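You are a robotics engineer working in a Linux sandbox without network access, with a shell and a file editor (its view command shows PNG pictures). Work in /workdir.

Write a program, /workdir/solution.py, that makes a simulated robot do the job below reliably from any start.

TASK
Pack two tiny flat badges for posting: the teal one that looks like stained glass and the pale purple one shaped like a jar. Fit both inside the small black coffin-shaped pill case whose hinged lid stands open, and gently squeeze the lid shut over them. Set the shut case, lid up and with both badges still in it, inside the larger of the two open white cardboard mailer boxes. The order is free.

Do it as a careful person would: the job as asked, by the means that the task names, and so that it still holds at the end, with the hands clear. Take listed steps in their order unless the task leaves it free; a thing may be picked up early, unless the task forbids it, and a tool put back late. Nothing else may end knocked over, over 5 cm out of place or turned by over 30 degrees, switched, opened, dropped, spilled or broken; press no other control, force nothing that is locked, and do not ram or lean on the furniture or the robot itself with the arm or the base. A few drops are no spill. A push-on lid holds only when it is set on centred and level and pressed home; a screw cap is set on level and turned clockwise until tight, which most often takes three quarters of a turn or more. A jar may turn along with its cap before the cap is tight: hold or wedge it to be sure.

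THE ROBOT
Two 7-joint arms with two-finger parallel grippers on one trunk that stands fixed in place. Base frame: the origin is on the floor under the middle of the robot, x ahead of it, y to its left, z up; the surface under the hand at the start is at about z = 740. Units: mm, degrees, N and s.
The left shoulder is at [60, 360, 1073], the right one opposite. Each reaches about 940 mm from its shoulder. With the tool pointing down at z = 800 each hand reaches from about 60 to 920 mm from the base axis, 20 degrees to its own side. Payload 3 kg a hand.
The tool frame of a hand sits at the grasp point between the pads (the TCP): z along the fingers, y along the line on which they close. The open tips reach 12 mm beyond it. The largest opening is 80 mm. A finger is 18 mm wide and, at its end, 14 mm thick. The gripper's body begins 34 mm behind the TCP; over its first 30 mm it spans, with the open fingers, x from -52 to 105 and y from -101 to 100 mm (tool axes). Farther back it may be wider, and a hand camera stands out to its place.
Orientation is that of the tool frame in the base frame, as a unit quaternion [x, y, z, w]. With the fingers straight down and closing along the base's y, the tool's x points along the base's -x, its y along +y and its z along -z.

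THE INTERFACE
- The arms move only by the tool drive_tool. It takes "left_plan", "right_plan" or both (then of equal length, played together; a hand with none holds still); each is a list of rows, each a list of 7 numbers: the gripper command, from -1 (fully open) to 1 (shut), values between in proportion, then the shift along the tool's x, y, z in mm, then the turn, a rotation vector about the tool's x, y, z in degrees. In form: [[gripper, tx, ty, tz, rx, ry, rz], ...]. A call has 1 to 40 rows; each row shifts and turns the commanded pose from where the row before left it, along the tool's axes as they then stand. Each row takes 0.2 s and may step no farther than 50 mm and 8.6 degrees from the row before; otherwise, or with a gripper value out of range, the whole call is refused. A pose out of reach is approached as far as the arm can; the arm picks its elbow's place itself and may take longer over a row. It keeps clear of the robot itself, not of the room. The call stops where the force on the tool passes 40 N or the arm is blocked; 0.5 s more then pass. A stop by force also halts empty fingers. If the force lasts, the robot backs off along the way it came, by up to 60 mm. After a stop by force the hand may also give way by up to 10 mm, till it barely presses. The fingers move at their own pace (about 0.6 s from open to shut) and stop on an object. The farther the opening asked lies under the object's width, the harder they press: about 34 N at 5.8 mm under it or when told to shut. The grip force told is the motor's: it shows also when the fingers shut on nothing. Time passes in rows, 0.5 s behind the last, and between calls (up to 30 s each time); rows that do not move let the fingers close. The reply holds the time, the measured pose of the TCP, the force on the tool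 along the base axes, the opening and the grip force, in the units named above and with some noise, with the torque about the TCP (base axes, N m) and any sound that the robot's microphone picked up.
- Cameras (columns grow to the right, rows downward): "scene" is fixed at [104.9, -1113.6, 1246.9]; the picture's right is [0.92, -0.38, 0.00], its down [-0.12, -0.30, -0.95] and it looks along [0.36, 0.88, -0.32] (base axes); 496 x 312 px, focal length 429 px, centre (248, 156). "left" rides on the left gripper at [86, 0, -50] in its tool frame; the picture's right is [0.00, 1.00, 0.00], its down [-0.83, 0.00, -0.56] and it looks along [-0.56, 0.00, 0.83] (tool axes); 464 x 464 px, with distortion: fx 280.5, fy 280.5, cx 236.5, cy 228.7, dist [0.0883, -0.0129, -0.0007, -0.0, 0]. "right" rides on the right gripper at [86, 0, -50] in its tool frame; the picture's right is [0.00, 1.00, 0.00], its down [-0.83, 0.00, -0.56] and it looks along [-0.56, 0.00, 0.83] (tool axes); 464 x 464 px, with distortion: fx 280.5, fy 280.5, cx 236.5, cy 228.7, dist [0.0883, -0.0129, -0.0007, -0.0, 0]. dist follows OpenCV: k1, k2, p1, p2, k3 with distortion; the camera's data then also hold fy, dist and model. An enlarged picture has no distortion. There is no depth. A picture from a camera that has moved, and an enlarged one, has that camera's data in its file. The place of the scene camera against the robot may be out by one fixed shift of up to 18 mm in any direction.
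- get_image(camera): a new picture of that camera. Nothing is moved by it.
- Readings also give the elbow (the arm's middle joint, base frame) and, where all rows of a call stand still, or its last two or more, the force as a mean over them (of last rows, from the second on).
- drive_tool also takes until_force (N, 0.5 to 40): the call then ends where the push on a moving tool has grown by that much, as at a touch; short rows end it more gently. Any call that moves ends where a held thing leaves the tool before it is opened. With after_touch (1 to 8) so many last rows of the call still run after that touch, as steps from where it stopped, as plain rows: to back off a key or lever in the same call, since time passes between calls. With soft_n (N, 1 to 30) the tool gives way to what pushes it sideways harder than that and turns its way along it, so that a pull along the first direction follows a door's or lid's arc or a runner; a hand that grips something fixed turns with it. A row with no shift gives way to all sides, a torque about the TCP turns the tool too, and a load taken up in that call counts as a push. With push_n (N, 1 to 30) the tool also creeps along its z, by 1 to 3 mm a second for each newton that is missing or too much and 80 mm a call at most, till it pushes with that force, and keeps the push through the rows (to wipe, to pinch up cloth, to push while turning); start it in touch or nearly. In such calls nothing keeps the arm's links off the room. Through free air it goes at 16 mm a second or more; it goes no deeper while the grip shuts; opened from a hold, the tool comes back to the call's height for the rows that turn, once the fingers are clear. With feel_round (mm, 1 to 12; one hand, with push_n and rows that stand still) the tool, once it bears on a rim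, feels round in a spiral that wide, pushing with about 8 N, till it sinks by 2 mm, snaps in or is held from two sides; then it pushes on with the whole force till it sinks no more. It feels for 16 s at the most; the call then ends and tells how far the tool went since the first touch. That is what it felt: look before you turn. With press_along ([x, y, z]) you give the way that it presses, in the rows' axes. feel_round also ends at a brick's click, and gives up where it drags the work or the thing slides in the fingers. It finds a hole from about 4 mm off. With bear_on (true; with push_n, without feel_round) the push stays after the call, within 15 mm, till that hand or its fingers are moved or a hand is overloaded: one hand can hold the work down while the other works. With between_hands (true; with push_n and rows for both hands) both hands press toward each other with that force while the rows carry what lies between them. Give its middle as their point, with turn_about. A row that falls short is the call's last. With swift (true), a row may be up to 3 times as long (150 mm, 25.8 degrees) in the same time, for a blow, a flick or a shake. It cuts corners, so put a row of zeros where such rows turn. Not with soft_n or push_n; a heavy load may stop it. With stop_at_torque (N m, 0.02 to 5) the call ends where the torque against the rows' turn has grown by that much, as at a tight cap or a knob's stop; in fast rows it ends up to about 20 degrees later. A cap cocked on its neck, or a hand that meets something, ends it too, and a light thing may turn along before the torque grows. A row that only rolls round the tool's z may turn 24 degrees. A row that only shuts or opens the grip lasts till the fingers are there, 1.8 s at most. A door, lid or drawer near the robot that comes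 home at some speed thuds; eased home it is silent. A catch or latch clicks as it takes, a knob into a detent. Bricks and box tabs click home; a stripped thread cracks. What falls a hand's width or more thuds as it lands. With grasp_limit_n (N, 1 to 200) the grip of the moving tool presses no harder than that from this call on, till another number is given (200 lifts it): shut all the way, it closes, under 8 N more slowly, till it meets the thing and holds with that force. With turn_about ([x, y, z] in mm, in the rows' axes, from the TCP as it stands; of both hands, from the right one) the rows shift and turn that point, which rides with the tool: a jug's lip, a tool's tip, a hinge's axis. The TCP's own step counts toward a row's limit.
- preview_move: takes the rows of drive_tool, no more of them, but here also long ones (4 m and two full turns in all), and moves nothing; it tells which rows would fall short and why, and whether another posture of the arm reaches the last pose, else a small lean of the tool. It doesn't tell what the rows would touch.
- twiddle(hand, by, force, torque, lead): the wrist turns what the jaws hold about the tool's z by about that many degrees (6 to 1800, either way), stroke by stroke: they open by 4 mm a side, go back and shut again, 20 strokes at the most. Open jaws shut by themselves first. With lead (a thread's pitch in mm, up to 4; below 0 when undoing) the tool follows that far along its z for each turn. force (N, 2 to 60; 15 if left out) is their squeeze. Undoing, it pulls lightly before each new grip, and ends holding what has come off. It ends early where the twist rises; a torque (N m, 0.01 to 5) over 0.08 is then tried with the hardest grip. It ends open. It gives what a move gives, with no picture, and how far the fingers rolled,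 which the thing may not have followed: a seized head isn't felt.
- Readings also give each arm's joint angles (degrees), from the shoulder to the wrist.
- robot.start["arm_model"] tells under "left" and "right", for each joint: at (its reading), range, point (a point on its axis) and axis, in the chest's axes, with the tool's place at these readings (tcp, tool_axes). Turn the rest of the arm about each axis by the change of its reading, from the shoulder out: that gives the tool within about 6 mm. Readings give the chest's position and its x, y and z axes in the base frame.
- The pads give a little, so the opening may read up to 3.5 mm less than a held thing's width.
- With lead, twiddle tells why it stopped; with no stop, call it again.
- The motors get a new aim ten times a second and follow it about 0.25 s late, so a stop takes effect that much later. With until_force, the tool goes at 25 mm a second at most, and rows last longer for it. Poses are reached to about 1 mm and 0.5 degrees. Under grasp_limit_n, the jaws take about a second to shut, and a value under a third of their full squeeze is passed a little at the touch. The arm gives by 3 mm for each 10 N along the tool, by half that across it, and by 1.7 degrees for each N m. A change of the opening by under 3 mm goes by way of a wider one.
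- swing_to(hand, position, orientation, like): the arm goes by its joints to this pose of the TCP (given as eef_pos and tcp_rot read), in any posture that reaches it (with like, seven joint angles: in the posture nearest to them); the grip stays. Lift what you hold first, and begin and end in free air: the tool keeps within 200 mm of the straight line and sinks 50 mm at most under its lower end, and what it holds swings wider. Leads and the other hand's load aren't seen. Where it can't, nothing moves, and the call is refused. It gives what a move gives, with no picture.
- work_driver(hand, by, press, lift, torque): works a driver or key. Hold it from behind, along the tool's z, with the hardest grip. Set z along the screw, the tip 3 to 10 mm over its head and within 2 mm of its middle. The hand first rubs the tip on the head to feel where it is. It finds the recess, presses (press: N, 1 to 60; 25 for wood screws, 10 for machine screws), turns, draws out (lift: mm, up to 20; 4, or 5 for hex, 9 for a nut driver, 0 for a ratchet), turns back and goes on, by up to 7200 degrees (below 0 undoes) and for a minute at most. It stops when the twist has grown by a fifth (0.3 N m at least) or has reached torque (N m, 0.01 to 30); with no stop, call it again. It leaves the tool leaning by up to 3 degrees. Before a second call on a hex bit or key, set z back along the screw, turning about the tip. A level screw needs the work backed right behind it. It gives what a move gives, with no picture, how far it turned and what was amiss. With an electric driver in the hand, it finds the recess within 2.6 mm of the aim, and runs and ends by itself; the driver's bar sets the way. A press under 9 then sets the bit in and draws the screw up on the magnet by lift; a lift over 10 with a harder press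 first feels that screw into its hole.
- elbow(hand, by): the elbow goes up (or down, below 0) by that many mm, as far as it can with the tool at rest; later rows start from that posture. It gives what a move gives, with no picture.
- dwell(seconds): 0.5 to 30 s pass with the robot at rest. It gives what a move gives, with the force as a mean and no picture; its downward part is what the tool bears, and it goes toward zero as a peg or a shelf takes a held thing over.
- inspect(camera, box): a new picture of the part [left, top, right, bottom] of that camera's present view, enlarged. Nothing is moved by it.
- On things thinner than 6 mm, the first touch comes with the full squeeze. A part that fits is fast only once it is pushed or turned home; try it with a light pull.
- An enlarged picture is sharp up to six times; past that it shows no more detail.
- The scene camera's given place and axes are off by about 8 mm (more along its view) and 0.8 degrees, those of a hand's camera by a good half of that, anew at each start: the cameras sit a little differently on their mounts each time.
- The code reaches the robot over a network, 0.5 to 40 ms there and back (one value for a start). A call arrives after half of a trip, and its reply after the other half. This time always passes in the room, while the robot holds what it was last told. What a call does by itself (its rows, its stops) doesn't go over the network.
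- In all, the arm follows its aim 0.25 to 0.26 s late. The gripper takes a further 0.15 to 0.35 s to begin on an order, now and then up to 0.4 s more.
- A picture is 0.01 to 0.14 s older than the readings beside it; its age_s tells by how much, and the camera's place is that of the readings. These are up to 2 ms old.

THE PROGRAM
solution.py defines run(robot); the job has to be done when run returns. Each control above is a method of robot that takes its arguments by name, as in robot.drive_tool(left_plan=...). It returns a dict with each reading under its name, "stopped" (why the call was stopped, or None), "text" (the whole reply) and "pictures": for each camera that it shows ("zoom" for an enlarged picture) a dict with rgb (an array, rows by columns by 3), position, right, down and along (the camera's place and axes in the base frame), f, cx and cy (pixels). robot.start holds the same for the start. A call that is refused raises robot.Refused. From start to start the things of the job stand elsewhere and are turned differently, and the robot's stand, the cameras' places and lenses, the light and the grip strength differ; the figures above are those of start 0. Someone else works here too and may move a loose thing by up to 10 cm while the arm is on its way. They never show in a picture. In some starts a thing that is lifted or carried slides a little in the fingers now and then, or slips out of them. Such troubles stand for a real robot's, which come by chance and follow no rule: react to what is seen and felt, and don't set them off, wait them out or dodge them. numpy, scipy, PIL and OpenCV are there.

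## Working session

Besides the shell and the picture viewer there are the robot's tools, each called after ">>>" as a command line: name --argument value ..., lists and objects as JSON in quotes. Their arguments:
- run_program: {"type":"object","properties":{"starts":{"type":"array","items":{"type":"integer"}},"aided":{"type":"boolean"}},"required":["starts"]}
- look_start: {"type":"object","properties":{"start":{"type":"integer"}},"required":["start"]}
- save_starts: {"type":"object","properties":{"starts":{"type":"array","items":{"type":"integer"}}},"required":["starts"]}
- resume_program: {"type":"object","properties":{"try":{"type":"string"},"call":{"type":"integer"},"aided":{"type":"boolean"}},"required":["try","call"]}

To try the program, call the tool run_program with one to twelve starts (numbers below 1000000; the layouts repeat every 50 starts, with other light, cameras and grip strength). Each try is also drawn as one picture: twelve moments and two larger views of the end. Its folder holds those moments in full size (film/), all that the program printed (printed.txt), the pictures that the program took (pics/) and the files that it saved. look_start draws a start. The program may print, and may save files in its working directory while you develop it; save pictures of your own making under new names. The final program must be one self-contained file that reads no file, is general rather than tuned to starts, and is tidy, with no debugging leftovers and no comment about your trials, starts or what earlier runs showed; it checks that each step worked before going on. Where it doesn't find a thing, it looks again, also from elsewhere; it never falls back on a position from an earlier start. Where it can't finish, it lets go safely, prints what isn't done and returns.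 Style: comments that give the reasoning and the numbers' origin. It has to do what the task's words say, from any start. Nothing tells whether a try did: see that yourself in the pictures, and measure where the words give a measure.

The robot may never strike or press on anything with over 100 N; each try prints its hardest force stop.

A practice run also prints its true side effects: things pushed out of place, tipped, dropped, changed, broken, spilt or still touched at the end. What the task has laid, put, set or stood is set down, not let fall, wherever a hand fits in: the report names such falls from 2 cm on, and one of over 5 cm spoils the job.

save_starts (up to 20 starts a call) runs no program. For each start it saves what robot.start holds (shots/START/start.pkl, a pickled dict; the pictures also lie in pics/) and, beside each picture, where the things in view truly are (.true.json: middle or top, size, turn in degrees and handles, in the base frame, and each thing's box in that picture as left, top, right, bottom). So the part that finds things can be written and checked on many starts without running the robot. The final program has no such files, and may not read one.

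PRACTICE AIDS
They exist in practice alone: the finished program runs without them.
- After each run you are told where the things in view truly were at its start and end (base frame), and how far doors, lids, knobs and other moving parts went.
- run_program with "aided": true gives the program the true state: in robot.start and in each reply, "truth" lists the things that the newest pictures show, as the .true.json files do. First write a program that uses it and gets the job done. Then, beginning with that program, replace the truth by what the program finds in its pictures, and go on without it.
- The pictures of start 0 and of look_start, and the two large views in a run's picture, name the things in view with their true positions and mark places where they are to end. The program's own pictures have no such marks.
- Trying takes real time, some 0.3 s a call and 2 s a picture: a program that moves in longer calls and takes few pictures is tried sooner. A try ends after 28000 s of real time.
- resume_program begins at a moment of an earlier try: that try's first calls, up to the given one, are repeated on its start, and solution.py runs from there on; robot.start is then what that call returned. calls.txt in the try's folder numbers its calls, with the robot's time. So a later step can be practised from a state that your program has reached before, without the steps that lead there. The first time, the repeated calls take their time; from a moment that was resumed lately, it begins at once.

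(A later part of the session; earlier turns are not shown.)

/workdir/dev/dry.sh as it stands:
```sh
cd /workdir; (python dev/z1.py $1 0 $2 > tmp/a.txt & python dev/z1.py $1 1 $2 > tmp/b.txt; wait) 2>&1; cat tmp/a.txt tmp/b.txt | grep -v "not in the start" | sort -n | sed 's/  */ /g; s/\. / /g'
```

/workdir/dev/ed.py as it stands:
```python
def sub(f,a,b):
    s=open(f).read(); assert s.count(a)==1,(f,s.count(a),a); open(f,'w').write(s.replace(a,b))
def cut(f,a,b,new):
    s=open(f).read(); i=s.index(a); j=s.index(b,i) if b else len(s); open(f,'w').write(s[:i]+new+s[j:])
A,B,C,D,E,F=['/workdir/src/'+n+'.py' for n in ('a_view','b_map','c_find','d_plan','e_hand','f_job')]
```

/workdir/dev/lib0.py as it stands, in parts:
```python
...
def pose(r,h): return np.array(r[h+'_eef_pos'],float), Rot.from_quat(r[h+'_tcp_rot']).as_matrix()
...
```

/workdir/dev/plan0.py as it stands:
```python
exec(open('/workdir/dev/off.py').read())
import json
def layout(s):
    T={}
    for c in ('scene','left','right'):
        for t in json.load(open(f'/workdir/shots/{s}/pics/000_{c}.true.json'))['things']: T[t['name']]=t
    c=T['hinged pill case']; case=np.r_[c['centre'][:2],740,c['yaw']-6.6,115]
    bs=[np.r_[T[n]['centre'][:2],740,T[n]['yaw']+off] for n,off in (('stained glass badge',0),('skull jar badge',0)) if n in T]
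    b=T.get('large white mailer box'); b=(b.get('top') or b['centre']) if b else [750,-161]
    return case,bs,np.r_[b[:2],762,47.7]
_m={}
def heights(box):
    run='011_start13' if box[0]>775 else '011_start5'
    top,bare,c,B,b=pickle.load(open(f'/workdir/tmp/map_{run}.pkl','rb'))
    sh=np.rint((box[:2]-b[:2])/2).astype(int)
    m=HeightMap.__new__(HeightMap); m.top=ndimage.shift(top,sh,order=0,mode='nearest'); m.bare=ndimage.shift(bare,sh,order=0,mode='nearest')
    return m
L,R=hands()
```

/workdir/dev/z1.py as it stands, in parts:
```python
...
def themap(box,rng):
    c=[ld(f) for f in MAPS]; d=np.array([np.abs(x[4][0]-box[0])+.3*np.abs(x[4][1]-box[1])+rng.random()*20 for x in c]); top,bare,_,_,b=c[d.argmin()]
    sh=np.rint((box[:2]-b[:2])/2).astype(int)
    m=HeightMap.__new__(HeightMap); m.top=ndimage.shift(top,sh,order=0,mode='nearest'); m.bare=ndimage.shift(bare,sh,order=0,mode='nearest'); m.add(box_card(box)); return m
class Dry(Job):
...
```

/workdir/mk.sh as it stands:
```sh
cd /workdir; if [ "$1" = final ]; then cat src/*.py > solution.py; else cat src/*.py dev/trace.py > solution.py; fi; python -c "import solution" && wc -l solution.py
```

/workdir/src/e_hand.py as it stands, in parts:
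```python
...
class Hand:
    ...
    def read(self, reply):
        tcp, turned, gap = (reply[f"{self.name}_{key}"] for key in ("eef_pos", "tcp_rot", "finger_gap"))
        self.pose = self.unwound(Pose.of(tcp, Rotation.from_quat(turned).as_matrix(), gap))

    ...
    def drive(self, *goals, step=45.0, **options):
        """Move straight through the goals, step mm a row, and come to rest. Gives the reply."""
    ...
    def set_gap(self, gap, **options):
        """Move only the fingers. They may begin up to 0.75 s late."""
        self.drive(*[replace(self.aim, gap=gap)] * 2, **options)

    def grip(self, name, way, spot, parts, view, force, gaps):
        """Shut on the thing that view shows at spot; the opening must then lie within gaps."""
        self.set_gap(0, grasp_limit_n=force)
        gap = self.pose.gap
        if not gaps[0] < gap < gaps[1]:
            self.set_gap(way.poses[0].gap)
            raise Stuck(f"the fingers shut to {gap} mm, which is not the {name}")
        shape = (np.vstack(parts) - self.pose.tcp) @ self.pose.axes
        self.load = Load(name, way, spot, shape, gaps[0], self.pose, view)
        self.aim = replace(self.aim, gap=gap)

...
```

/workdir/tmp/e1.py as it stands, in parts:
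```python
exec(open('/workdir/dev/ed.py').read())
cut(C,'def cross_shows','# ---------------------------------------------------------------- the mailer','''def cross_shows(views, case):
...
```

View /workdir/tmp/m.png

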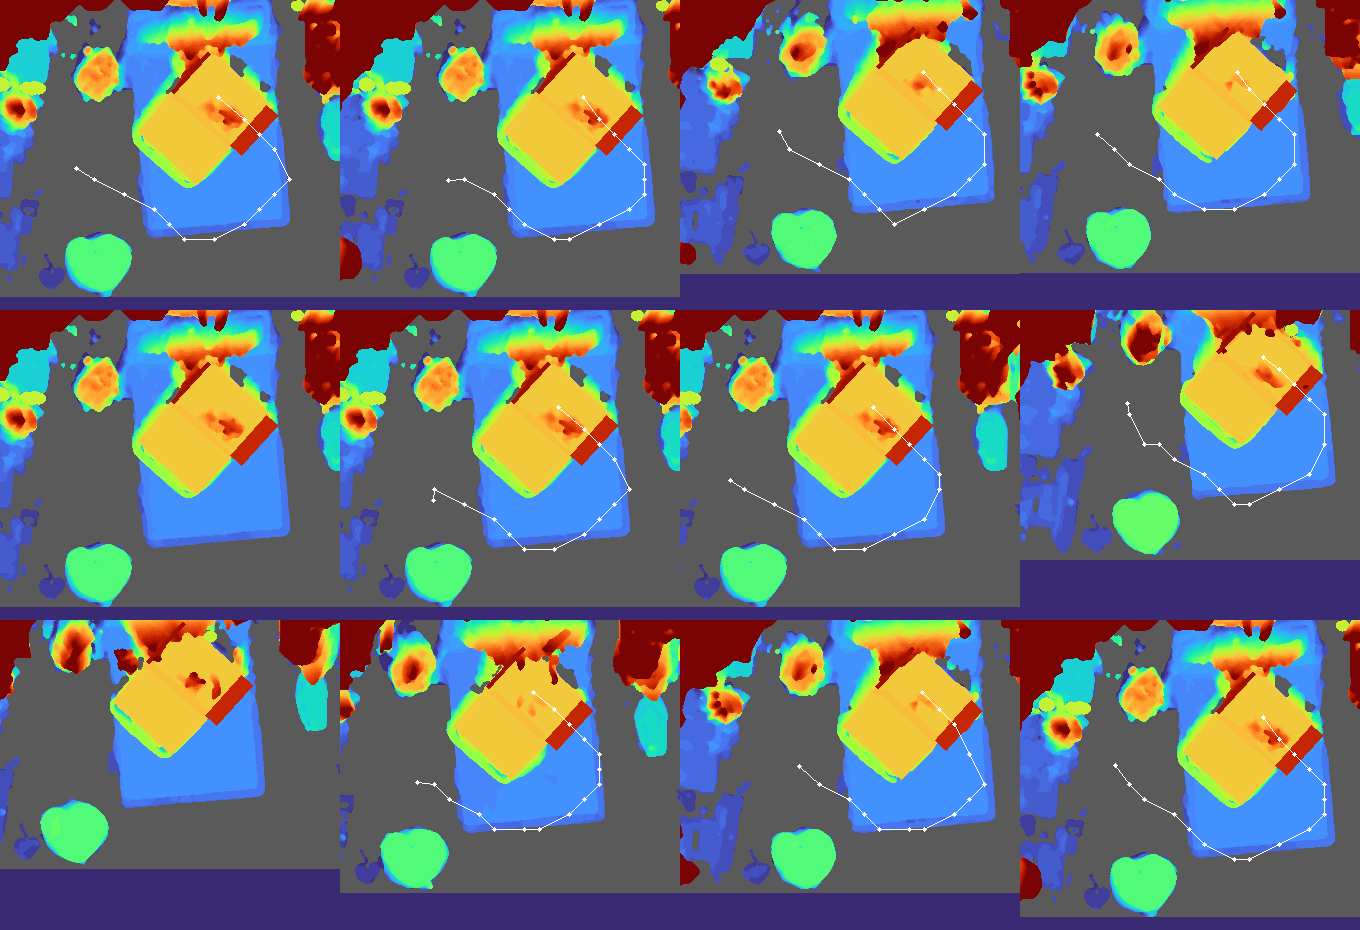

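```bash
cd /workdir && cat > /tmp/e.py <<'E'
exec(open('/workdir/dev/ed.py').read())
sub(E,'''        """Move only the fingers. They may begin up to 0.75 s late."""
        self.drive(''','''        """Move only the fingers. They may begin up to 0.75 s late. Gives the reply."""
        return self.drive(''')
sub(E,'''        self.set_gap(0, grasp_limit_n=force)
        gap = self.pose.gap
        if not gaps[0] < gap < gaps[1]:
''','''        halted = self.set_gap(0, grasp_limit_n=force)["stopped"]
        gap = self.pose.gap
        if halted or not gaps[0] < gap < gaps[1]:
''')
E
python /tmp/e.py && sh mk.sh; cat runs/0[23]*/moves.txt | awk '{print}' | grep -c "held thing left"; for m in plain case; do timeout 280 sh dev/dry.sh $m > tmp/dry_$m.txt; awk '{print $2}' tmp/dry_$m.txt | sort | uniq -c; grep FAIL tmp/dry_$m.txt | cut -c1-200; done
```

```text
2022 solution.py
35
     40 ok
     40 ok
```

```bash
cd /workdir && python - <<'E'
import glob,re
n=0;bad=[]
for f in sorted(glob.glob('runs/0[23]*/log.txt')):
    L=open(f).read().split('\n')
    for i,l in enumerate(L):
        if l.startswith('   grip'):
            n+=1
            if 'stopped' in L[i-1] and 'touch' not in L[i-1]: bad.append((f[5:18],re.sub(' +',' ',L[i-1])[:130]))
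print(n,len(bad)); [print(b) for b in bad[:12]]
E
```

```text
372 7
('025_start159/', ' 83 [400.5, -188.9, 752.5] 38.0 stopped in row 11 (right hand): the force on the tool passed its limit at 40 N (the readings are f')
('030_start226/', ' 68 [381.4, -192.6, 752.3] 37.4 stopped in row 11 (right hand): the force on the tool passed its limit at 40 N (the readings are f')
('031_start187/', ' 83 [421.2, -339.9, 752.4] 38.4 stopped in row 12 (right hand): the force on the tool passed its limit at 40 N (the readings are f')
('032_start301/', ' 115 [342.9, -125.6, 752.3] 38.3 stopped in row 13 (right hand): the force on the tool passed its limit at 40 N (the readings are ')
('032_start304/', ' 130 [380.1, -83.3, 752.4] 38.1 stopped in row 13 (right hand): the force on the tool passed its limit at 40 N (the readings are f')
('037_start367/', ' 76 [520.5, -324.7, 752.5] 37.8 stopped in row 11 (right hand): the force on the tool passed its limit at 40 N (the readings are f')
('037_start370/', ' 71 [471.7, -408.0, 752.2] 26.0 stopped in row 1 (right hand): the force on the tool passed its limit at 40 N (the readings are fr')
```

```bash
cd /workdir && cp -r src tmp/src_ctx11a; for m in badge corner; do timeout 280 sh dev/dry.sh $m > tmp/dry_$m.txt; awk '{print $2}' tmp/dry_$m.txt | sort | uniq -c; grep FAIL tmp/dry_$m.txt | cut -c1-160; done; awk 'length>110{print FILENAME": "FNR}' src/*.py
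```

```text
     40 ok
      3 FAIL
     37 ok
21 FAIL [545 153 -26.] 17s cage24+2 NUDGER8/0 NUDGER16/12 cage16+2 NUDGER0/25 cage25+2 pickR4 layR36 !no nudge@641,63 d14 survey !no nudge@641,63 d14 survey
26 FAIL [ 637 112 -183.] 1s hook18+10 pickR8 layR19 !no nudge@627,15 d16 survey !no nudge@627,15 d16 survey
31 FAIL [691 169 -18.] 1s hook72+7 cage16+1 pickR12 layR25 !no nudge@613,63 d14 survey !no nudge@613,63 d14 survey
```

```bash
cd /workdir && sed -i 's/m.add(box_card(box)); return m/m.add(box_card(box)[:1]+box_card(box)[2:] if os.environ.get("NOLID") else box_card(box)); return m/' dev/z1.py && grep -c NOLID dev/z1.py && NOLID=1 timeout 500 sh dev/dry.sh corner > tmp/dry_nolid.txt; awk '{print $2}' tmp/dry_nolid.txt | sort | uniq -c; grep -E "^(21|26|31) |FAIL" tmp/dry_nolid.txt | cut -c1-160
```

```text
1
      3 FAIL
     37 ok
21 FAIL [545 153 -26.] 15s cage24+2 NUDGER8/0 NUDGER16/12 cage16+2 NUDGER0/25 cage25+2 pickR4 layR36 !no nudge@641,63 d14 survey !no nudge@641,63 d14 survey
26 FAIL [ 637 112 -183.] 1s hook18+10 pickR8 layR19 !no nudge@627,15 d16 survey !no nudge@627,15 d16 survey
31 FAIL [691 169 -18.] 1s hook72+7 cage16+1 pickR12 layR25 !no nudge@613,63 d14 survey !no nudge@613,63 d14 survey
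```

>>> run_program --starts '[365,368,375,376,377,378,379,380,381,382]' --aided true

```text
start 365: the program ran to its end; ended at 278 s after 161 calls; force stops 0; side effects: none; picture: runs/038_start365/film.png
truly, at the start (base frame, mm): stained glass badge middle [526.0, -369.0, 741.0], turned 151.0 degrees; hinged pill case middle [662.0, 122.0, 748.0], turned 130.0 degrees; skull jar badge middle [427.0, -26.0, 741.0], turned 149.0 degrees; pill case lid middle [682.0, 98.0, 772.0], turned to 115.0 degrees (shut 0.0, open 115.0); large white mailer box top [800.0, -161.0, 762.0], turned -132.0 degrees; sealed tube of pins middle [686.0, 267.0, 756.0], turned -65.0 degrees; pen button middle [579.0, 247.0, 746.0], slid to -0.0 (shut 0.0, open 5.0); plush bat middle [777.0, 236.0, 793.0]; bookmark middle [535.0, 223.0, 745.0], turned -90.0 degrees; string doll middle [708.0, 235.0, 752.0], turned -90.0 degrees; skull charm middle [571.0, 284.0, 743.0], turned -90.0 degrees; skeleton leg middle [642.0, 336.0, 753.0], turned to 9.3 degrees (shut -45.0, open 45.0); zombie charm middle [587.0, 314.0, 741.0], turned -90.0 degrees; spider pen middle [506.0, 252.0, 747.0], turned -95.0 degrees; skeleton arm middle [700.0, 325.0, 753.0], turned to 0.8 degrees (shut -45.0, open 45.0); skeleton leg middle [638.0, 361.0, 754.0], turned to -15.0 degrees (shut -45.0, open 45.0)
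truly, at the end (base frame, mm): stained glass badge middle [813.0, -152.0, 766.0], turned 144.0 degrees; hinged pill case middle [807.0, -158.0, 770.0], turned -26.0 degrees; skull jar badge middle [809.0, -152.0, 769.0], turned -17.0 degrees; pill case lid middle [807.0, -156.0, 781.0], turned to -0.0 degrees (shut 0.0, open 115.0); coffin box lid middle [509.0, 398.0, 782.0], turned -90.0 degrees; printed zip pouch middle [505.0, 556.0, 756.0], its own corners [[448.0, 641.0, 753.0], [420.0, 480.0, 754.0], [598.0, 451.0, 759.0], [607.0, 683.0, 757.0]], 97% lying open; coffin box middle [509.0, 398.0, 759.0], turned -90.0 degrees; cat keychain middle [501.0, -548.0, 742.0], turned -90.0 degrees; ghost earrings on card middle [485.0, 343.0, 747.0], turned -90.0 degrees; key ring middle [554.0, -556.0, 742.0], turned to 0.0 degrees (shut -80.0, open 80.0); oval ghost plaque middle [520.0, -750.0, 742.0], turned -90.0 degrees; sticky note pack middle [510.0, 296.0, 744.0], turned -90.0 degrees; rag doll charm middle [592.0, 353.0, 747.0], turned -90.0 degrees; potion bottle ornament middle [647.0, 428.0, 748.0], turned -90.0 degrees; skeleton leg middle [638.0, 361.0, 754.0], turned to -15.0 degrees (shut -45.0, open 45.0); spider pen middle [506.0, 252.0, 747.0], turned -95.0 degrees
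truly, parts that move: pill case lid turns from 0 (shut) to 115 (open) degrees: 115 at the start, -0 to 115 on the way, -0 at the end; pen button slides from 0 (shut) to 5 (open) mm: -0 at the start, -0 to -0 on the way, -0 at the end; skeleton leg turns from -45 (shut) to 45 (open) degrees: 9.3 at the start, 9.3 to 9.3 on the way, 9.3 at the end; skeleton arm turns from -45 (shut) to 45 (open) degrees: 0.8 at the start, 0.8 to 0.8 on the way, 0.8 at the end; skeleton leg turns from -45 (shut) to 45 (open) degrees: -15 at the start, -15 to -15 on the way, -15 at the end; key ring turns from -80 (shut) to 80 (open) degrees: 0 at the start, -0.1 to 0 on the way, 0 at the end; skeleton leg turns from -45 (shut) to 45 (open) degrees: -15 at the start, -15 to 9.3 on the way, -15 at the end; tuck of the large white mailer box turns from 0 (shut) to 90 (open) degrees: 86 at the start, 86 to 86 on the way, 86 at the end
Done.

start 368: the program ran to its end; ended at 276 s after 159 calls; force stops 0; side effects: none; picture: runs/038_start368/film.png
truly, at the start (base frame, mm): stained glass badge middle [411.0, -243.0, 741.0], turned -53.0 degrees; hinged pill case middle [589.0, 94.0, 748.0], turned -3.0 degrees; pill case lid middle [558.0, 95.0, 772.0], turned to 115.0 degrees (shut 0.0, open 115.0); large white mailer box top [750.0, -161.0, 762.0], turned -132.0 degrees; right dust flap of the large white mailer box middle [687.0, -227.0, 844.0], turned to 125.0 degrees (shut 0.0, open 200.0); lid of the large white mailer box middle [672.0, -90.0, 817.0], turned to 192.4 degrees (shut 0.0, open 205.0); small coffin box lid middle [685.0, -389.0, 772.0], turned -90.0 degrees; tuck of the large white mailer box middle [628.0, -50.0, 806.0], turned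 to 86.0 degrees (shut 0.0, open 90.0); heart box lid middle [420.0, 81.0, 786.0], turned -90.0 degrees; large white mailer box middle [750.0, -161.0, 794.0], turned -132.0 degrees; tuck of the brown mailer box middle [845.0, -334.0, 884.0], turned to 78.0 degrees (shut 0.0, open 90.0); pen button middle [529.0, 247.0, 746.0], slid to -0.0 (shut 0.0, open 5.0); bookmark middle [485.0, 223.0, 745.0], turned -90.0 degrees; small coffin box middle [685.0, -389.0, 755.0], turned -90.0 degrees; key ring middle [448.0, 190.0, 742.0], turned to -0.1 degrees (shut -80.0, open 80.0); right dust flap of the brown mailer box middle [778.0, -396.0, 810.0], turned to 96.0 degrees (shut 0.0, open 200.0)
truly, at the end (base frame, mm): hinged pill case middle [757.0, -159.0, 770.0], turned -26.0 degrees; pill case lid middle [757.0, -158.0, 781.0], turned to -0.0 degrees (shut 0.0, open 115.0); coffin box lid middle [459.0, 398.0, 782.0], turned -90.0 degrees; cat keychain middle [451.0, -548.0, 742.0], turned -90.0 degrees; key ring middle [504.0, -556.0, 742.0], turned to 0.0 degrees (shut -80.0, open 80.0); ghost earrings on card middle [435.0, 343.0, 747.0], turned -90.0 degrees; oval ghost plaque middle [470.0, -750.0, 742.0], turned -90.0 degrees; sticky note pack middle [460.0, 296.0, 744.0], turned -90.0 degrees; postage stamp badge middle [550.0, -450.0, 741.0], turned -90.0 degrees; skull charm middle [521.0, 284.0, 743.0], turned -90.0 degrees; postal scale tare button middle [664.0, -605.0, 759.0], slid to -0.0 (shut 0.0, open 2.0); spider pen middle [456.0, 252.0, 747.0], turned -95.0 degrees; printed pumpkin middle [655.0, -720.0, 767.0], turned -90.0 degrees; feather page marker middle [451.0, 237.0, 743.0], turned -90.0 degrees; feather page marker middle [452.0, 234.0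, 742.0], turned -90.0 degrees; power key of the postal scale middle [664.0, -495.0, 759.0], slid to -0.0 (shut 0.0, open 2.0)
truly, parts that move: pill case lid turns from 0 (shut) to 115 (open) degrees: 115 at the start, -0 to 115 on the way, -0 at the end; right dust flap of the large white mailer box turns from 0 (shut) to 200 (open) degrees: 125 at the start, 125 to 125 on the way, 125 at the end; lid of the large white mailer box turns from 0 (shut) to 205 (open) degrees: 192.4 at the start, 192.4 to 192.5 on the way, 192.5 at the end; tuck of the large white mailer box turns from 0 (shut) to 90 (open) degrees: 86 at the start, 86 to 86 on the way, 86 at the end; tuck of the brown mailer box turns from 0 (shut) to 90 (open) degrees: 78 at the start, 78 to 78 on the way, 78 at the end; pen button slides from 0 (shut) to 5 (open) mm: -0 at the start, -0 to -0 on the way, -0 at the end; key ring turns from -80 (shut) to 80 (open) degrees: -0.1 at the start, -0.1 to 0 on the way, 0 at the end; right dust flap of the brown mailer box turns from 0 (shut) to 200 (open) degrees: 96 at the start, 96 to 96 on the way, 96 at the end
Setback: the teal badge does not show in the case.
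Done.

start 375: the program ran to its end; ended at 236 s after 139 calls; force stops 0; side effects: none; picture: runs/038_start375/film.png
truly, at the start (base frame, mm): stained glass badge middle [465.0, -393.0, 741.0], turned -132.0 degrees; hinged pill case middle [607.0, 129.0, 748.0], turned 129.0 degrees; skull jar badge middle [350.0, -107.0, 741.0], turned -152.0 degrees; pill case lid middle [627.0, 105.0, 772.0], turned to 115.0 degrees (shut 0.0, open 115.0); large white mailer box top [700.0, -161.0, 762.0], turned -132.0 degrees; right dust flap of the large white mailer box middle [637.0, -227.0, 844.0], turned to 125.0 degrees (shut 0.0, open 200.0); lid of the large white mailer box middle [622.0, -90.0, 817.0], turned to 192.4 degrees (shut 0.0, open 205.0); tuck of the large white mailer box middle [578.0, -50.0, 806.0], turned to 86.0 degrees (shut 0.0, open 90.0); large white mailer box middle [700.0, -161.0, 794.0], turned -132.0 degrees; left dust flap of the large white mailer box middle [754.0, -99.0, 848.0], turned to 96.0 degrees (shut 0.0, open 200.0); tuck of the brown mailer box middle [795.0, -334.0, 884.0], turned to 78.0 degrees (shut 0.0, open 90.0); gridded measuring board middle [664.0, -135.0, 752.0], turned -85.0 degrees; small coffin box lid middle [635.0, -389.0, 772.0], turned -90.0 degrees; right dust flap of the brown mailer box middle [728.0, -396.0, 810.0], turned to 96.0 degrees (shut 0.0, open 200.0); small coffin box middle [635.0, -389.0, 755.0], turned -90.0 degrees; lid of the brown mailer box middle [795.0, -344.0, 834.0], turned to 104.0 degrees (shut 0.0, open 205.0)
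truly, at the end (base frame, mm): hinged pill case middle [702.0, -165.0, 770.0], turned -25.0 degrees; pill case lid middle [702.0, -163.0, 781.0], turned to -0.0 degrees (shut 0.0, open 115.0); coffin box lid middle [409.0, 398.0, 782.0], turned -90.0 degrees; printed zip pouch middle [405.0, 556.0, 756.0], its own corners [[348.0, 641.0, 753.0], [320.0, 480.0, 754.0], [498.0, 451.0, 759.0], [507.0, 683.0, 757.0]], 97% lying open; coffin box middle [409.0, 398.0, 759.0], turned -90.0 degrees; key ring middle [454.0, -556.0, 742.0], turned to 0.0 degrees (shut -80.0, open 80.0); cat keychain middle [401.0, -548.0, 742.0], turned -90.0 degrees; potion bottle ornament middle [547.0, 428.0, 748.0], turned -90.0 degrees; ghost earrings on card middle [385.0, 343.0, 747.0], turned -90.0 degrees; oval ghost plaque middle [420.0, -750.0, 742.0], turned -90.0 degrees; potion bottle ornament middle [553.0, 444.0, 744.0], turned -90.0 degrees; rag doll charm middle [492.0, 353.0, 747.0], turned -90.0 degrees; skeleton leg middle [538.0, 361.0, 754.0], turned to -15.0 degrees (shut -45.0, open 45.0); potion bottle ornament middle [585.0, 432.0, 746.0], turned -90.0 degrees; skeleton hand on backing card middle [563.0, 565.0, 743.0], turned -90.0 degrees; postal scale tare button middle [614.0, -605.0, 759.0], slid to -0.0 (shut 0.0, open 2.0)
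truly, parts that move: pill case lid turns from 0 (shut) to 115 (open) degrees: 115 at the start, 0 to 115 on the way, -0 at the end; right dust flap of the large white mailer box turns from 0 (shut) to 200 (open) degrees: 125 at the start, 125 to 125 on the way, 125 at the end; lid of the large white mailer box turns from 0 (shut) to 205 (open) degrees: 192.4 at the start, 192.4 to 192.5 on the way, 192.5 at the end; tuck of the large white mailer box turns from 0 (shut) to 90 (open) degrees: 86 at the start, 86 to 86 on the way, 86 at the end; left dust flap of the large white mailer box turns from 0 (shut) to 200 (open) degrees: 96 at the start, 96 to 96 on the way, 96 at the end; tuck of the brown mailer box turns from 0 (shut) to 90 (open) degrees: 78 at the start, 78 to 78 on the way, 78 at the end; right dust flap of the brown mailer box turns from 0 (shut) to 200 (open) degrees: 96 at the start, 96 to 96 on the way, 96 at the end; lid of the brown mailer box turns from 0 (shut) to 205 (open) degrees: 104 at the start, 104 to 104 on the way, 104 at the end
Done.

start 376: the program ran to its end; ended at 295 s after 174 calls; force stops 0; side effects: none; picture: runs/038_start376/film.png
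truly, at the start (base frame, mm): stained glass badge middle [381.0, -193.0, 741.0], turned -141.0 degrees; hinged pill case middle [637.0, 112.0, 748.0], turned -176.0 degrees; skull jar badge middle [543.0, 117.0, 741.0], turned 2.0 degrees; pill case lid middle [668.0, 115.0, 772.0], turned to 115.0 degrees (shut 0.0, open 115.0); large white mailer box top [750.0, -161.0, 762.0], turned -132.0 degrees; right dust flap of the large white mailer box middle [687.0, -227.0, 844.0], turned to 125.0 degrees (shut 0.0, open 200.0); lid of the large white mailer box middle [672.0, -90.0, 817.0], turned to 192.4 degrees (shut 0.0, open 205.0); tuck of the large white mailer box middle [628.0, -50.0, 806.0], turned to 86.0 degrees (shut 0.0, open 90.0); large white mailer box middle [750.0, -161.0, 794.0], turned -132.0 degrees; left dust flap of the large white mailer box middle [804.0, -99.0, 848.0], turned to 96.0 degrees (shut 0.0, open 200.0); gridded measuring board middle [714.0, -135.0, 752.0], turned -85.0 degrees; coffin box lid middle [459.0, 398.0, 782.0], turned -90.0 degrees; steel rod middle [599.0, -2.0, 744.0], turned -90.0 degrees; small coffin box lid middle [685.0, -389.0, 772.0], turned -90.0 degrees; skeleton leg middle [592.0, 336.0, 753.0], turned to 9.3 degrees (shut -45.0, open 45.0); skeleton leg middle [588.0, 361.0, 754.0], turned to -15.0 degrees (shut -45.0, open 45.0)
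truly, at the end (base frame, mm): stained glass badge middle [745.0, -162.0, 766.0], turned 145.0 degrees; hinged pill case middle [747.0, -158.0, 770.0], turned 144.0 degrees; skull jar badge middle [745.0, -163.0, 769.0], turned -26.0 degrees; pill case lid middle [747.0, -160.0, 781.0], turned to -0.0 degrees (shut 0.0, open 115.0); coffin box lid middle [459.0, 398.0, 782.0], turned -90.0 degrees; printed zip pouch middle [455.0, 556.0, 756.0], its own corners [[398.0, 641.0, 753.0], [370.0, 480.0, 754.0], [548.0, 451.0, 759.0], [557.0, 683.0, 757.0]], 97% lying open; coffin box middle [459.0, 398.0, 759.0], turned -90.0 degrees; cat keychain middle [451.0, -548.0, 742.0], turned -90.0 degrees; key ring middle [504.0, -556.0, 742.0], turned to 0.0 degrees (shut -80.0, open 80.0); ghost earrings on card middle [435.0, 343.0, 747.0], turned -90.0 degrees; oval ghost plaque middle [470.0, -750.0, 742.0], turned -90.0 degrees; rag doll charm middle [542.0, 353.0, 747.0], turned -90.0 degrees; potion bottle ornament middle [597.0, 428.0, 748.0], turned -90.0 degrees; potion bottle ornament middle [603.0, 444.0, 744.0], turned -90.0 degrees; sticky note pack middle [460.0, 296.0, 744.0], turned -90.0 degrees; skeleton leg middle [588.0, 361.0, 754.0], turned to -15.0 degrees (shut -45.0, open 45.0)
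truly, parts that move: pill case lid turns from 0 (shut) to 115 (open) degrees: 115 at the start, 0 to 115 on the way, -0 at the end; right dust flap of the large white mailer box turns from 0 (shut) to 200 (open) degrees: 125 at the start, 125 to 125 on the way, 125 at the end; lid of the large white mailer box turns from 0 (shut) to 205 (open) degrees: 192.4 at the start, 192.4 to 192.4 on the way, 192.4 at the end; tuck of the large white mailer box turns from 0 (shut) to 90 (open) degrees: 86 at the start, 86 to 86 on the way, 86 at the end; left dust flap of the large white mailer box turns from 0 (shut) to 200 (open) degrees: 96 at the start, 96 to 96 on the way, 96 at the end; skeleton leg turns from -45 (shut) to 45 (open) degrees: 9.3 at the start, 9.3 to 9.3 on the way, 9.3 at the end; skeleton leg turns from -45 (shut) to 45 (open) degrees: -15 at the start, -15 to -15 on the way, -15 at the end; key ring turns from -80 (shut) to 80 (open) degrees: 0 at the start, -0.1 to 0 on the way, 0 at the end
Setback: the jar badge slipped out of the fingers.
Done.

start 377: the program ran to its end; ended at 278 s after 168 calls; force stops 0; side effects: none; picture: runs/038_start377/film.png
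truly, at the start (base frame, mm): hinged pill case middle [607.0, 193.0, 748.0], turned -55.0 degrees; pill case lid middle [589.0, 218.0, 772.0], turned to 115.0 degrees (shut 0.0, open 115.0); large white mailer box top [700.0, -111.0, 762.0], turned -132.0 degrees; right dust flap of the large white mailer box middle [637.0, -177.0, 844.0], turned to 125.0 degrees (shut 0.0, open 200.0); heart box lid middle [370.0, 131.0, 786.0], turned -90.0 degrees; left dust flap of the large white mailer box middle [754.0, -49.0, 848.0], turned to 96.0 degrees (shut 0.0, open 200.0); lid of the large white mailer box middle [622.0, -40.0, 817.0], turned to 192.4 degrees (shut 0.0, open 205.0); bookmark middle [435.0, 273.0, 745.0], turned -90.0 degrees; pen button middle [479.0, 297.0, 746.0], slid to -0.0 (shut 0.0, open 5.0); key ring middle [398.0, 240.0, 742.0], turned to -0.1 degrees (shut -80.0, open 80.0); spider pen middle [406.0, 302.0, 747.0], turned -95.0 degrees; heart box middle [370.0, 131.0, 761.0], turned -90.0 degrees; sealed tube of pins middle [586.0, 317.0, 756.0], turned -65.0 degrees; feather page marker middle [404.0, 279.0, 741.0], turned -90.0 degrees; skull charm middle [471.0, 335.0, 743.0], turned -90.0 degrees; feather page marker middle [401.0, 287.0, 743.0], turned -90.0 degrees
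truly, at the end (base frame, mm): hinged pill case middle [707.0, -118.0, 770.0], turned -22.0 degrees; pill case lid middle [706.0, -116.0, 781.0], turned to -0.0 degrees (shut 0.0, open 115.0); ghost earrings on card middle [385.0, 393.0, 747.0], turned -90.0 degrees; oval ghost plaque middle [420.0, -700.0, 742.0], turned -90.0 degrees; rag doll charm middle [492.0, 403.0, 747.0], turned -90.0 degrees; key ring middle [454.0, -506.0, 742.0], turned to 0.0 degrees (shut -80.0, open 80.0); cat keychain middle [401.0, -498.0, 742.0], turned -90.0 degrees; sticky note pack middle [410.0, 346.0, 744.0], turned -90.0 degrees; zombie charm middle [487.0, 364.0, 741.0], turned -90.0 degrees; skull charm middle [471.0, 335.0, 743.0], turned -90.0 degrees; printed pumpkin middle [605.0, -670.0, 767.0], turned -90.0 degrees; spider pen middle [406.0, 302.0, 747.0], turned -95.0 degrees; postal scale tare button middle [614.0, -555.0, 759.0], slid to -0.0 (shut 0.0, open 2.0); feather page marker middle [401.0, 287.0, 743.0], turned -90.0 degrees; small ghost figurine middle [649.0, -613.0, 769.0], turned -78.0 degrees; bookmark middle [435.0, 273.0, 745.0], turned -90.0 degrees
truly, parts that move: pill case lid turns from 0 (shut) to 115 (open) degrees: 115 at the start, 0 to 115 on the way, -0 at the end; right dust flap of the large white mailer box turns from 0 (shut) to 200 (open) degrees: 125 at the start, 125 to 125 on the way, 125 at the end; left dust flap of the large white mailer box turns from 0 (shut) to 200 (open) degrees: 96 at the start, 96 to 96 on the way, 96 at the end; lid of the large white mailer box turns from 0 (shut) to 205 (open) degrees: 192.4 at the start, 192.4 to 192.7 on the way, 192.7 at the end; pen button slides from 0 (shut) to 5 (open) mm: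 -0 at the start, -0 to -0 on the way, -0 at the end; key ring turns from -80 (shut) to 80 (open) degrees: -0.1 at the start, -0.1 to 0 on the way, 0 at the end; skeleton leg turns from -45 (shut) to 45 (open) degrees: -15 at the start, -15 to -15 on the way, -15 at the end; skeleton leg turns from -45 (shut) to 45 (open) degrees: 9.3 at the start, 9.3 to 9.3 on the way, 9.3 at the end
Done.

start 378: the program ran to its end; ended at 253 s after 152 calls; force stops 0; side effects: none; picture: runs/038_start378/film.png
truly, at the start (base frame, mm): stained glass badge middle [416.0, -202.0, 741.0], turned -20.0 degrees; hinged pill case middle [566.0, 131.0, 748.0], turned -167.0 degrees; skull jar badge middle [432.0, -116.0, 741.0], turned 9.0 degrees; pill case lid middle [596.0, 139.0, 772.0], turned to 115.0 degrees (shut 0.0, open 115.0); large white mailer box top [750.0, -161.0, 762.0], turned -132.0 degrees; pen button middle [529.0, 247.0, 746.0], slid to -0.0 (shut 0.0, open 5.0); bookmark middle [485.0, 223.0, 745.0], turned -90.0 degrees; spider pen middle [456.0, 252.0, 747.0], turned -95.0 degrees; skull charm middle [521.0, 284.0, 743.0], turned -90.0 degrees; key ring middle [448.0, 190.0, 742.0], turned to -0.1 degrees (shut -80.0, open 80.0); sticky note pack middle [460.0, 296.0, 744.0], turned -90.0 degrees; feather page marker middle [454.0, 229.0, 741.0], turned -90.0 degrees; sealed tube of pins middle [636.0, 267.0, 756.0], turned -65.0 degrees; zombie charm middle [537.0, 314.0, 741.0], turned -90.0 degrees; heart box lid middle [420.0, 81.0, 786.0], turned -90.0 degrees; right dust flap of the large white mailer box middle [687.0, -227.0, 844.0], turned to 125.0 degrees (shut 0.0, open 200.0)
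truly, at the end (base frame, mm): hinged pill case middle [754.0, -166.0, 770.0], turned -25.0 degrees; skull jar badge middle [757.0, -158.0, 769.0], turned 165.0 degrees; pill case lid middle [753.0, -164.0, 781.0], turned to -0.0 degrees (shut 0.0, open 115.0); coffin box lid middle [459.0, 398.0, 782.0], turned -90.0 degrees; printed zip pouch middle [455.0, 556.0, 756.0], its own corners [[398.0, 641.0, 753.0], [370.0, 480.0, 754.0], [548.0, 451.0, 759.0], [557.0, 683.0, 757.0]], 97% lying open; coffin box middle [459.0, 398.0, 759.0], turned -90.0 degrees; cat keychain middle [451.0, -548.0, 742.0], turned -90.0 degrees; key ring middle [504.0, -556.0, 742.0], turned to 0.0 degrees (shut -80.0, open 80.0); ghost earrings on card middle [435.0, 343.0, 747.0], turned -90.0 degrees; oval ghost plaque middle [470.0, -750.0, 742.0], turned -90.0 degrees; rag doll charm middle [542.0, 353.0, 747.0], turned -90.0 degrees; potion bottle ornament middle [597.0, 428.0, 748.0], turned -90.0 degrees; potion bottle ornament middle [603.0, 444.0, 744.0], turned -90.0 degrees; sticky note pack middle [460.0, 296.0, 744.0], turned -90.0 degrees; skeleton leg middle [588.0, 361.0, 754.0], turned to -15.0 degrees (shut -45.0, open 45.0); skeleton sock middle [467.0, 669.0, 747.0], its own corners [[399.0, 697.0, 741.0], [344.0, 567.0, 738.0], [629.0, 652.0, 747.0], [641.0, 720.0, 742.0]], 100% lying open
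truly, parts that move: pill case lid turns from 0 (shut) to 115 (open) degrees: 115 at the start, -0 to 115 on the way, -0 at the end; pen button slides from 0 (shut) to 5 (open) mm: -0 at the start, -0 to -0 on the way, -0 at the end; key ring turns from -80 (shut) to 80 (open) degrees: -0.1 at the start, -0.1 to 0 on the way, 0 at the end; right dust flap of the large white mailer box turns from 0 (shut) to 200 (open) degrees: 125 at the start, 125 to 125 on the way, 125 at the end; skeleton leg turns from -45 (shut) to 45 (open) degrees: 9.3 at the start, -15 to 9.3 on the way, -15 at the end; tuck of the large white mailer box turns from 0 (shut) to 90 (open) degrees: 86 at the start, 86 to 86 on the way, 86 at the end; lid of the large white mailer box turns from 0 (shut) to 205 (open) degrees: 192.4 at the start, 192.4 to 192.6 on the way, 192.6 at the end; key ring turns from -80 (shut) to 80 (open) degrees: 0 at the start, 0 to 0 on the way, 0 at the end
Done.

start 379: the program ran to its end; ended at 618 s after 379 calls; force stops 0; side effects: none; picture: runs/038_start379/film.png
truly, at the start (base frame, mm): hinged pill case middle [612.0, 113.0, 748.0], turned -103.0 degrees; skull jar badge middle [511.0, 99.0, 741.0], turned -120.0 degrees; pill case lid middle [618.0, 144.0, 772.0], turned to 115.0 degrees (shut 0.0, open 115.0); large white mailer box top [700.0, -161.0, 762.0], turned -132.0 degrees; right dust flap of the large white mailer box middle [637.0, -227.0, 844.0], turned to 125.0 degrees (shut 0.0, open 200.0); lid of the large white mailer box middle [622.0, -90.0, 817.0], turned to 192.4 degrees (shut 0.0, open 205.0); tuck of the large white mailer box middle [578.0, -50.0, 806.0], turned to 86.0 degrees (shut 0.0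, open 90.0); large white mailer box middle [700.0, -161.0, 794.0], turned -132.0 degrees; left dust flap of the large white mailer box middle [754.0, -99.0, 848.0], turned to 96.0 degrees (shut 0.0, open 200.0); gridded measuring board middle [664.0, -135.0, 752.0], turned -85.0 degrees; tuck of the brown mailer box middle [795.0, -334.0, 884.0], turned to 78.0 degrees (shut 0.0, open 90.0); small coffin box lid middle [635.0, -389.0, 772.0], turned -90.0 degrees; steel rod middle [549.0, -2.0, 744.0], turned -90.0 degrees; right dust flap of the brown mailer box middle [728.0, -396.0, 810.0], turned to 96.0 degrees (shut 0.0, open 200.0); small coffin box middle [635.0, -389.0, 755.0], turned -90.0 degrees; lid of the brown mailer box middle [795.0, -344.0, 834.0], turned to 104.0 degrees (shut 0.0, open 205.0)
truly, at the end (base frame, mm): stained glass badge middle [707.0, -155.0, 766.0], turned 145.0 degrees; hinged pill case middle [702.0, -161.0, 770.0], turned -25.0 degrees; skull jar badge middle [695.0, -174.0, 766.0], turned 74.0 degrees; pill case lid middle [702.0, -159.0, 781.0], turned to -0.0 degrees (shut 0.0, open 115.0); coffin box lid middle [409.0, 398.0, 782.0], turned -90.0 degrees; printed zip pouch middle [405.0, 556.0, 756.0], its own corners [[348.0, 641.0, 753.0], [320.0, 480.0, 754.0], [498.0, 451.0, 759.0], [507.0, 683.0, 757.0]], 97% lying open; coffin box middle [409.0, 398.0, 759.0], turned -90.0 degrees; key ring middle [454.0, -556.0, 742.0], turned to 0.0 degrees (shut -80.0, open 80.0); cat keychain middle [401.0, -548.0, 742.0], turned -90.0 degrees; potion bottle ornament middle [547.0, 428.0, 748.0], turned -90.0 degrees; ghost earrings on card middle [385.0, 343.0, 747.0], turned -90.0 degrees; potion bottle ornament middle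 [553.0, 444.0, 744.0], turned -90.0 degrees; oval ghost plaque middle [420.0, -750.0, 742.0], turned -90.0 degrees; rag doll charm middle [492.0, 353.0, 747.0], turned -90.0 degrees; skeleton leg middle [538.0, 361.0, 754.0], turned to -15.0 degrees (shut -45.0, open 45.0); potion bottle ornament middle [585.0, 432.0, 746.0], turned -90.0 degrees
truly, parts that move: pill case lid turns from 0 (shut) to 115 (open) degrees: 115 at the start, -0 to 115 on the way, -0 at the end; right dust flap of the large white mailer box turns from 0 (shut) to 200 (open) degrees: 125 at the start, 125 to 125 on the way, 125 at the end; lid of the large white mailer box turns from 0 (shut) to 205 (open) degrees: 192.4 at the start, 192.4 to 193 on the way, 193 at the end; tuck of the large white mailer box turns from 0 (shut) to 90 (open) degrees: 86 at the start, 86 to 86 on the way, 86 at the end; left dust flap of the large white mailer box turns from 0 (shut) to 200 (open) degrees: 96 at the start, 96 to 96 on the way, 96 at the end; tuck of the brown mailer box turns from 0 (shut) to 90 (open) degrees: 78 at the start, 78 to 78 on the way, 78 at the end; right dust flap of the brown mailer box turns from 0 (shut) to 200 (open) degrees: 96 at the start, 96 to 96 on the way, 96 at the end; lid of the brown mailer box turns from 0 (shut) to 205 (open) degrees: 104 at the start, 104 to 104 on the way, 104 at the end
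Setback: the right hand met something at [577. 125. 761.].
Setback: the pill case is not where it was.
Setback: the jar badge slipped out of the fingers.
The jar badge shows nowhere else, so it lies in the case, hidden or face down.
Setback: the lid did not click.
Setback: the lid did not click.
Setback: the lid did not click.
Setback: the lid did not click.
Setback: the lid did not click.
Setback: the case has slid in the fingers.
Done.

start 380: the program ran to its end; ended at 287 s after 164 calls; force stops 0; side effects: none; picture: runs/038_start380/film.png
truly, at the start (base frame, mm): stained glass badge middle [362.0, -33.0, 741.0], turned -19.0 degrees; hinged pill case middle [606.0, 107.0, 748.0], turned -125.0 degrees; skull jar badge middle [392.0, -112.0, 741.0], turned -38.0 degrees; pill case lid middle [623.0, 133.0, 772.0], turned to 115.0 degrees (shut 0.0, open 115.0); large white mailer box top [700.0, -161.0, 762.0], turned -132.0 degrees; right dust flap of the large white mailer box middle [637.0, -227.0, 844.0], turned to 125.0 degrees (shut 0.0, open 200.0); tuck of the brown mailer box middle [795.0, -334.0, 884.0], turned to 78.0 degrees (shut 0.0, open 90.0); left dust flap of the large white mailer box middle [754.0, -99.0, 848.0], turned to 96.0 degrees (shut 0.0, open 200.0); lid of the large white mailer box middle [622.0, -90.0, 817.0], turned to 192.4 degrees (shut 0.0, open 205.0); large white mailer box middle [700.0, -161.0, 794.0], turned -132.0 degrees; lid of the brown mailer box middle [795.0, -344.0, 834.0], turned to 104.0 degrees (shut 0.0, open 205.0); right dust flap of the brown mailer box middle [728.0, -396.0, 810.0], turned to 96.0 degrees (shut 0.0, open 200.0); gridded measuring board middle [664.0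, -135.0, 752.0], turned -85.0 degrees; jointed skeleton toy middle [601.0, 375.0, 774.0], turned -90.0 degrees; tuck of the large white mailer box middle [578.0, -50.0, 806.0], turned to 86.0 degrees (shut 0.0, open 90.0); plush bat middle [677.0, 236.0, 793.0]
truly, at the end (base frame, mm): stained glass badge middle [697.0, -154.0, 768.0], turned -32.0 degrees; hinged pill case middle [701.0, -150.0, 770.0], turned 153.0 degrees; pill case lid middle [701.0, -152.0, 781.0], turned to -0.0 degrees (shut 0.0, open 115.0); coffin box lid middle [409.0, 398.0, 782.0], turned -90.0 degrees; printed zip pouch middle [405.0, 556.0, 756.0], its own corners [[348.0, 641.0, 753.0], [320.0, 480.0, 754.0], [498.0, 451.0, 759.0], [507.0, 683.0, 757.0]], 97% lying open; coffin box middle [409.0, 398.0, 759.0], turned -90.0 degrees; key ring middle [454.0, -556.0, 742.0], turned to 0.0 degrees (shut -80.0, open 80.0); cat keychain middle [401.0, -548.0, 742.0], turned -90.0 degrees; potion bottle ornament middle [547.0, 428.0, 748.0], turned -90.0 degrees; ghost earrings on card middle [385.0, 343.0, 747.0], turned -90.0 degrees; potion bottle ornament middle [553.0, 444.0, 744.0], turned -90.0 degrees; oval ghost plaque middle [420.0, -750.0, 742.0], turned -90.0 degrees; rag doll charm middle [492.0, 353.0, 747.0], turned -90.0 degrees; skeleton leg middle [538.0, 361.0, 754.0], turned to -15.0 degrees (shut -45.0, open 45.0); potion bottle ornament middle [585.0, 432.0, 746.0], turned -90.0 degrees; skeleton hand on backing card middle [563.0, 565.0, 743.0], turned -90.0 degrees
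truly, parts that move: pill case lid turns from 0 (shut) to 115 (open) degrees: 115 at the start, -0 to 115 on the way, -0 at the end; right dust flap of the large white mailer box turns from 0 (shut) to 200 (open) degrees: 125 at the start, 125 to 125 on the way, 125 at the end; tuck of the brown mailer box turns from 0 (shut) to 90 (open) degrees: 78 at the start, 78 to 78 on the way, 78 at the end; left dust flap of the large white mailer box turns from 0 (shut) to 200 (open) degrees: 96 at the start, 96 to 96 on the way, 96 at the end; lid of the large white mailer box turns from 0 (shut) to 205 (open) degrees: 192.4 at the start, 192.4 to 192.9 on the way, 192.9 at the end; lid of the brown mailer box turns from 0 (shut) to 205 (open) degrees: 104 at the start, 104 to 104 on the way, 104 at the end; right dust flap of the brown mailer box turns from 0 (shut) to 200 (open) degrees: 96 at the start, 96 to 96 on the way, 96 at the end; tuck of the large white mailer box turns from 0 (shut) to 90 (open) degrees: 86 at the start, 86 to 86 on the way, 86 at the end
Setback: the teal badge is not under the fingertips.
Setback: the pill case is not where it was.
Done.

start 381: the program ran to its end; ended at 461 s after 270 calls; force stops 0; side effects: none; picture: runs/038_start381/film.png
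truly, at the start (base frame, mm): stained glass badge middle [403.0, -271.0, 741.0], turned -125.0 degrees; hinged pill case middle [691.0, 169.0, 748.0], turned -11.0 degrees; skull jar badge middle [572.0, 133.0, 741.0], turned -122.0 degrees; pill case lid middle [660.0, 174.0, 772.0], turned to 115.0 degrees (shut 0.0, open 115.0); large white mailer box top [750.0, -111.0, 762.0], turned -132.0 degrees; right dust flap of the large white mailer box middle [687.0, -177.0, 844.0], turned to 125.0 degrees (shut 0.0, open 200.0); lid of the large white mailer box middle [672.0, -40.0, 817.0], turned to 192.4 degrees (shut 0.0, open 205.0); tuck of the large white mailer box middle [628.0, 0.0, 806.0], turned to 86.0 degrees (shut 0.0, open 90.0); heart box lid middle [420.0, 131.0, 786.0], turned -90.0 degrees; pen button middle [529.0, 297.0, 746.0], slid to -0.0 (shut 0.0, open 5.0); bookmark middle [485.0, 273.0, 745.0], turned -90.0 degrees; spider pen middle [456.0, 302.0, 747.0], turned -95.0 degrees; plush bat middle [727.0, 286.0, 793.0]; sealed tube of pins middle [636.0, 317.0, 756.0], turned -65.0 degrees; key ring middle [448.0, 240.0, 742.0], turned to -0.1 degrees (shut -80.0, open 80.0); skull charm middle [521.0, 334.0, 743.0], turned -90.0 degrees
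truly, at the end (base frame, mm): hinged pill case middle [752.0, -113.0, 770.0], turned -27.0 degrees; pill case lid middle [751.0, -111.0, 781.0], turned to -0.0 degrees (shut 0.0, open 115.0); coffin box lid middle [459.0, 448.0, 782.0], turned -90.0 degrees; coffin box middle [459.0, 448.0, 759.0], turned -90.0 degrees; ghost earrings on card middle [435.0, 393.0, 747.0], turned -90.0 degrees; oval ghost plaque middle [470.0, -700.0, 742.0], turned -90.0 degrees; printed zip pouch middle [455.0, 606.0, 756.0], its own corners [[398.0, 691.0, 753.0], [370.0, 530.0, 754.0], [548.0, 501.0, 759.0], [557.0, 733.0, 757.0]], 97% lying open; cat keychain middle [451.0, -498.0, 742.0], turned -90.0 degrees; sticky note pack middle [460.0, 346.0, 744.0], turned -90.0 degrees; rag doll charm middle [542.0, 403.0, 747.0], turned -90.0 degrees; key ring middle [504.0, -506.0, 742.0], turned to 0.0 degrees (shut -80.0, open 80.0); potion bottle ornament middle [597.0, 478.0, 748.0], turned -90.0 degrees; spider pen middle [456.0, 302.0, 747.0], turned -95.0 degrees; jointed skeleton toy middle [651.0, 425.0, 774.0], turned -90.0 degrees; bookmark middle [485.0, 273.0, 745.0], turned -90.0 degrees; printed pumpkin middle [655.0, -670.0, 767.0], turned -90.0 degrees
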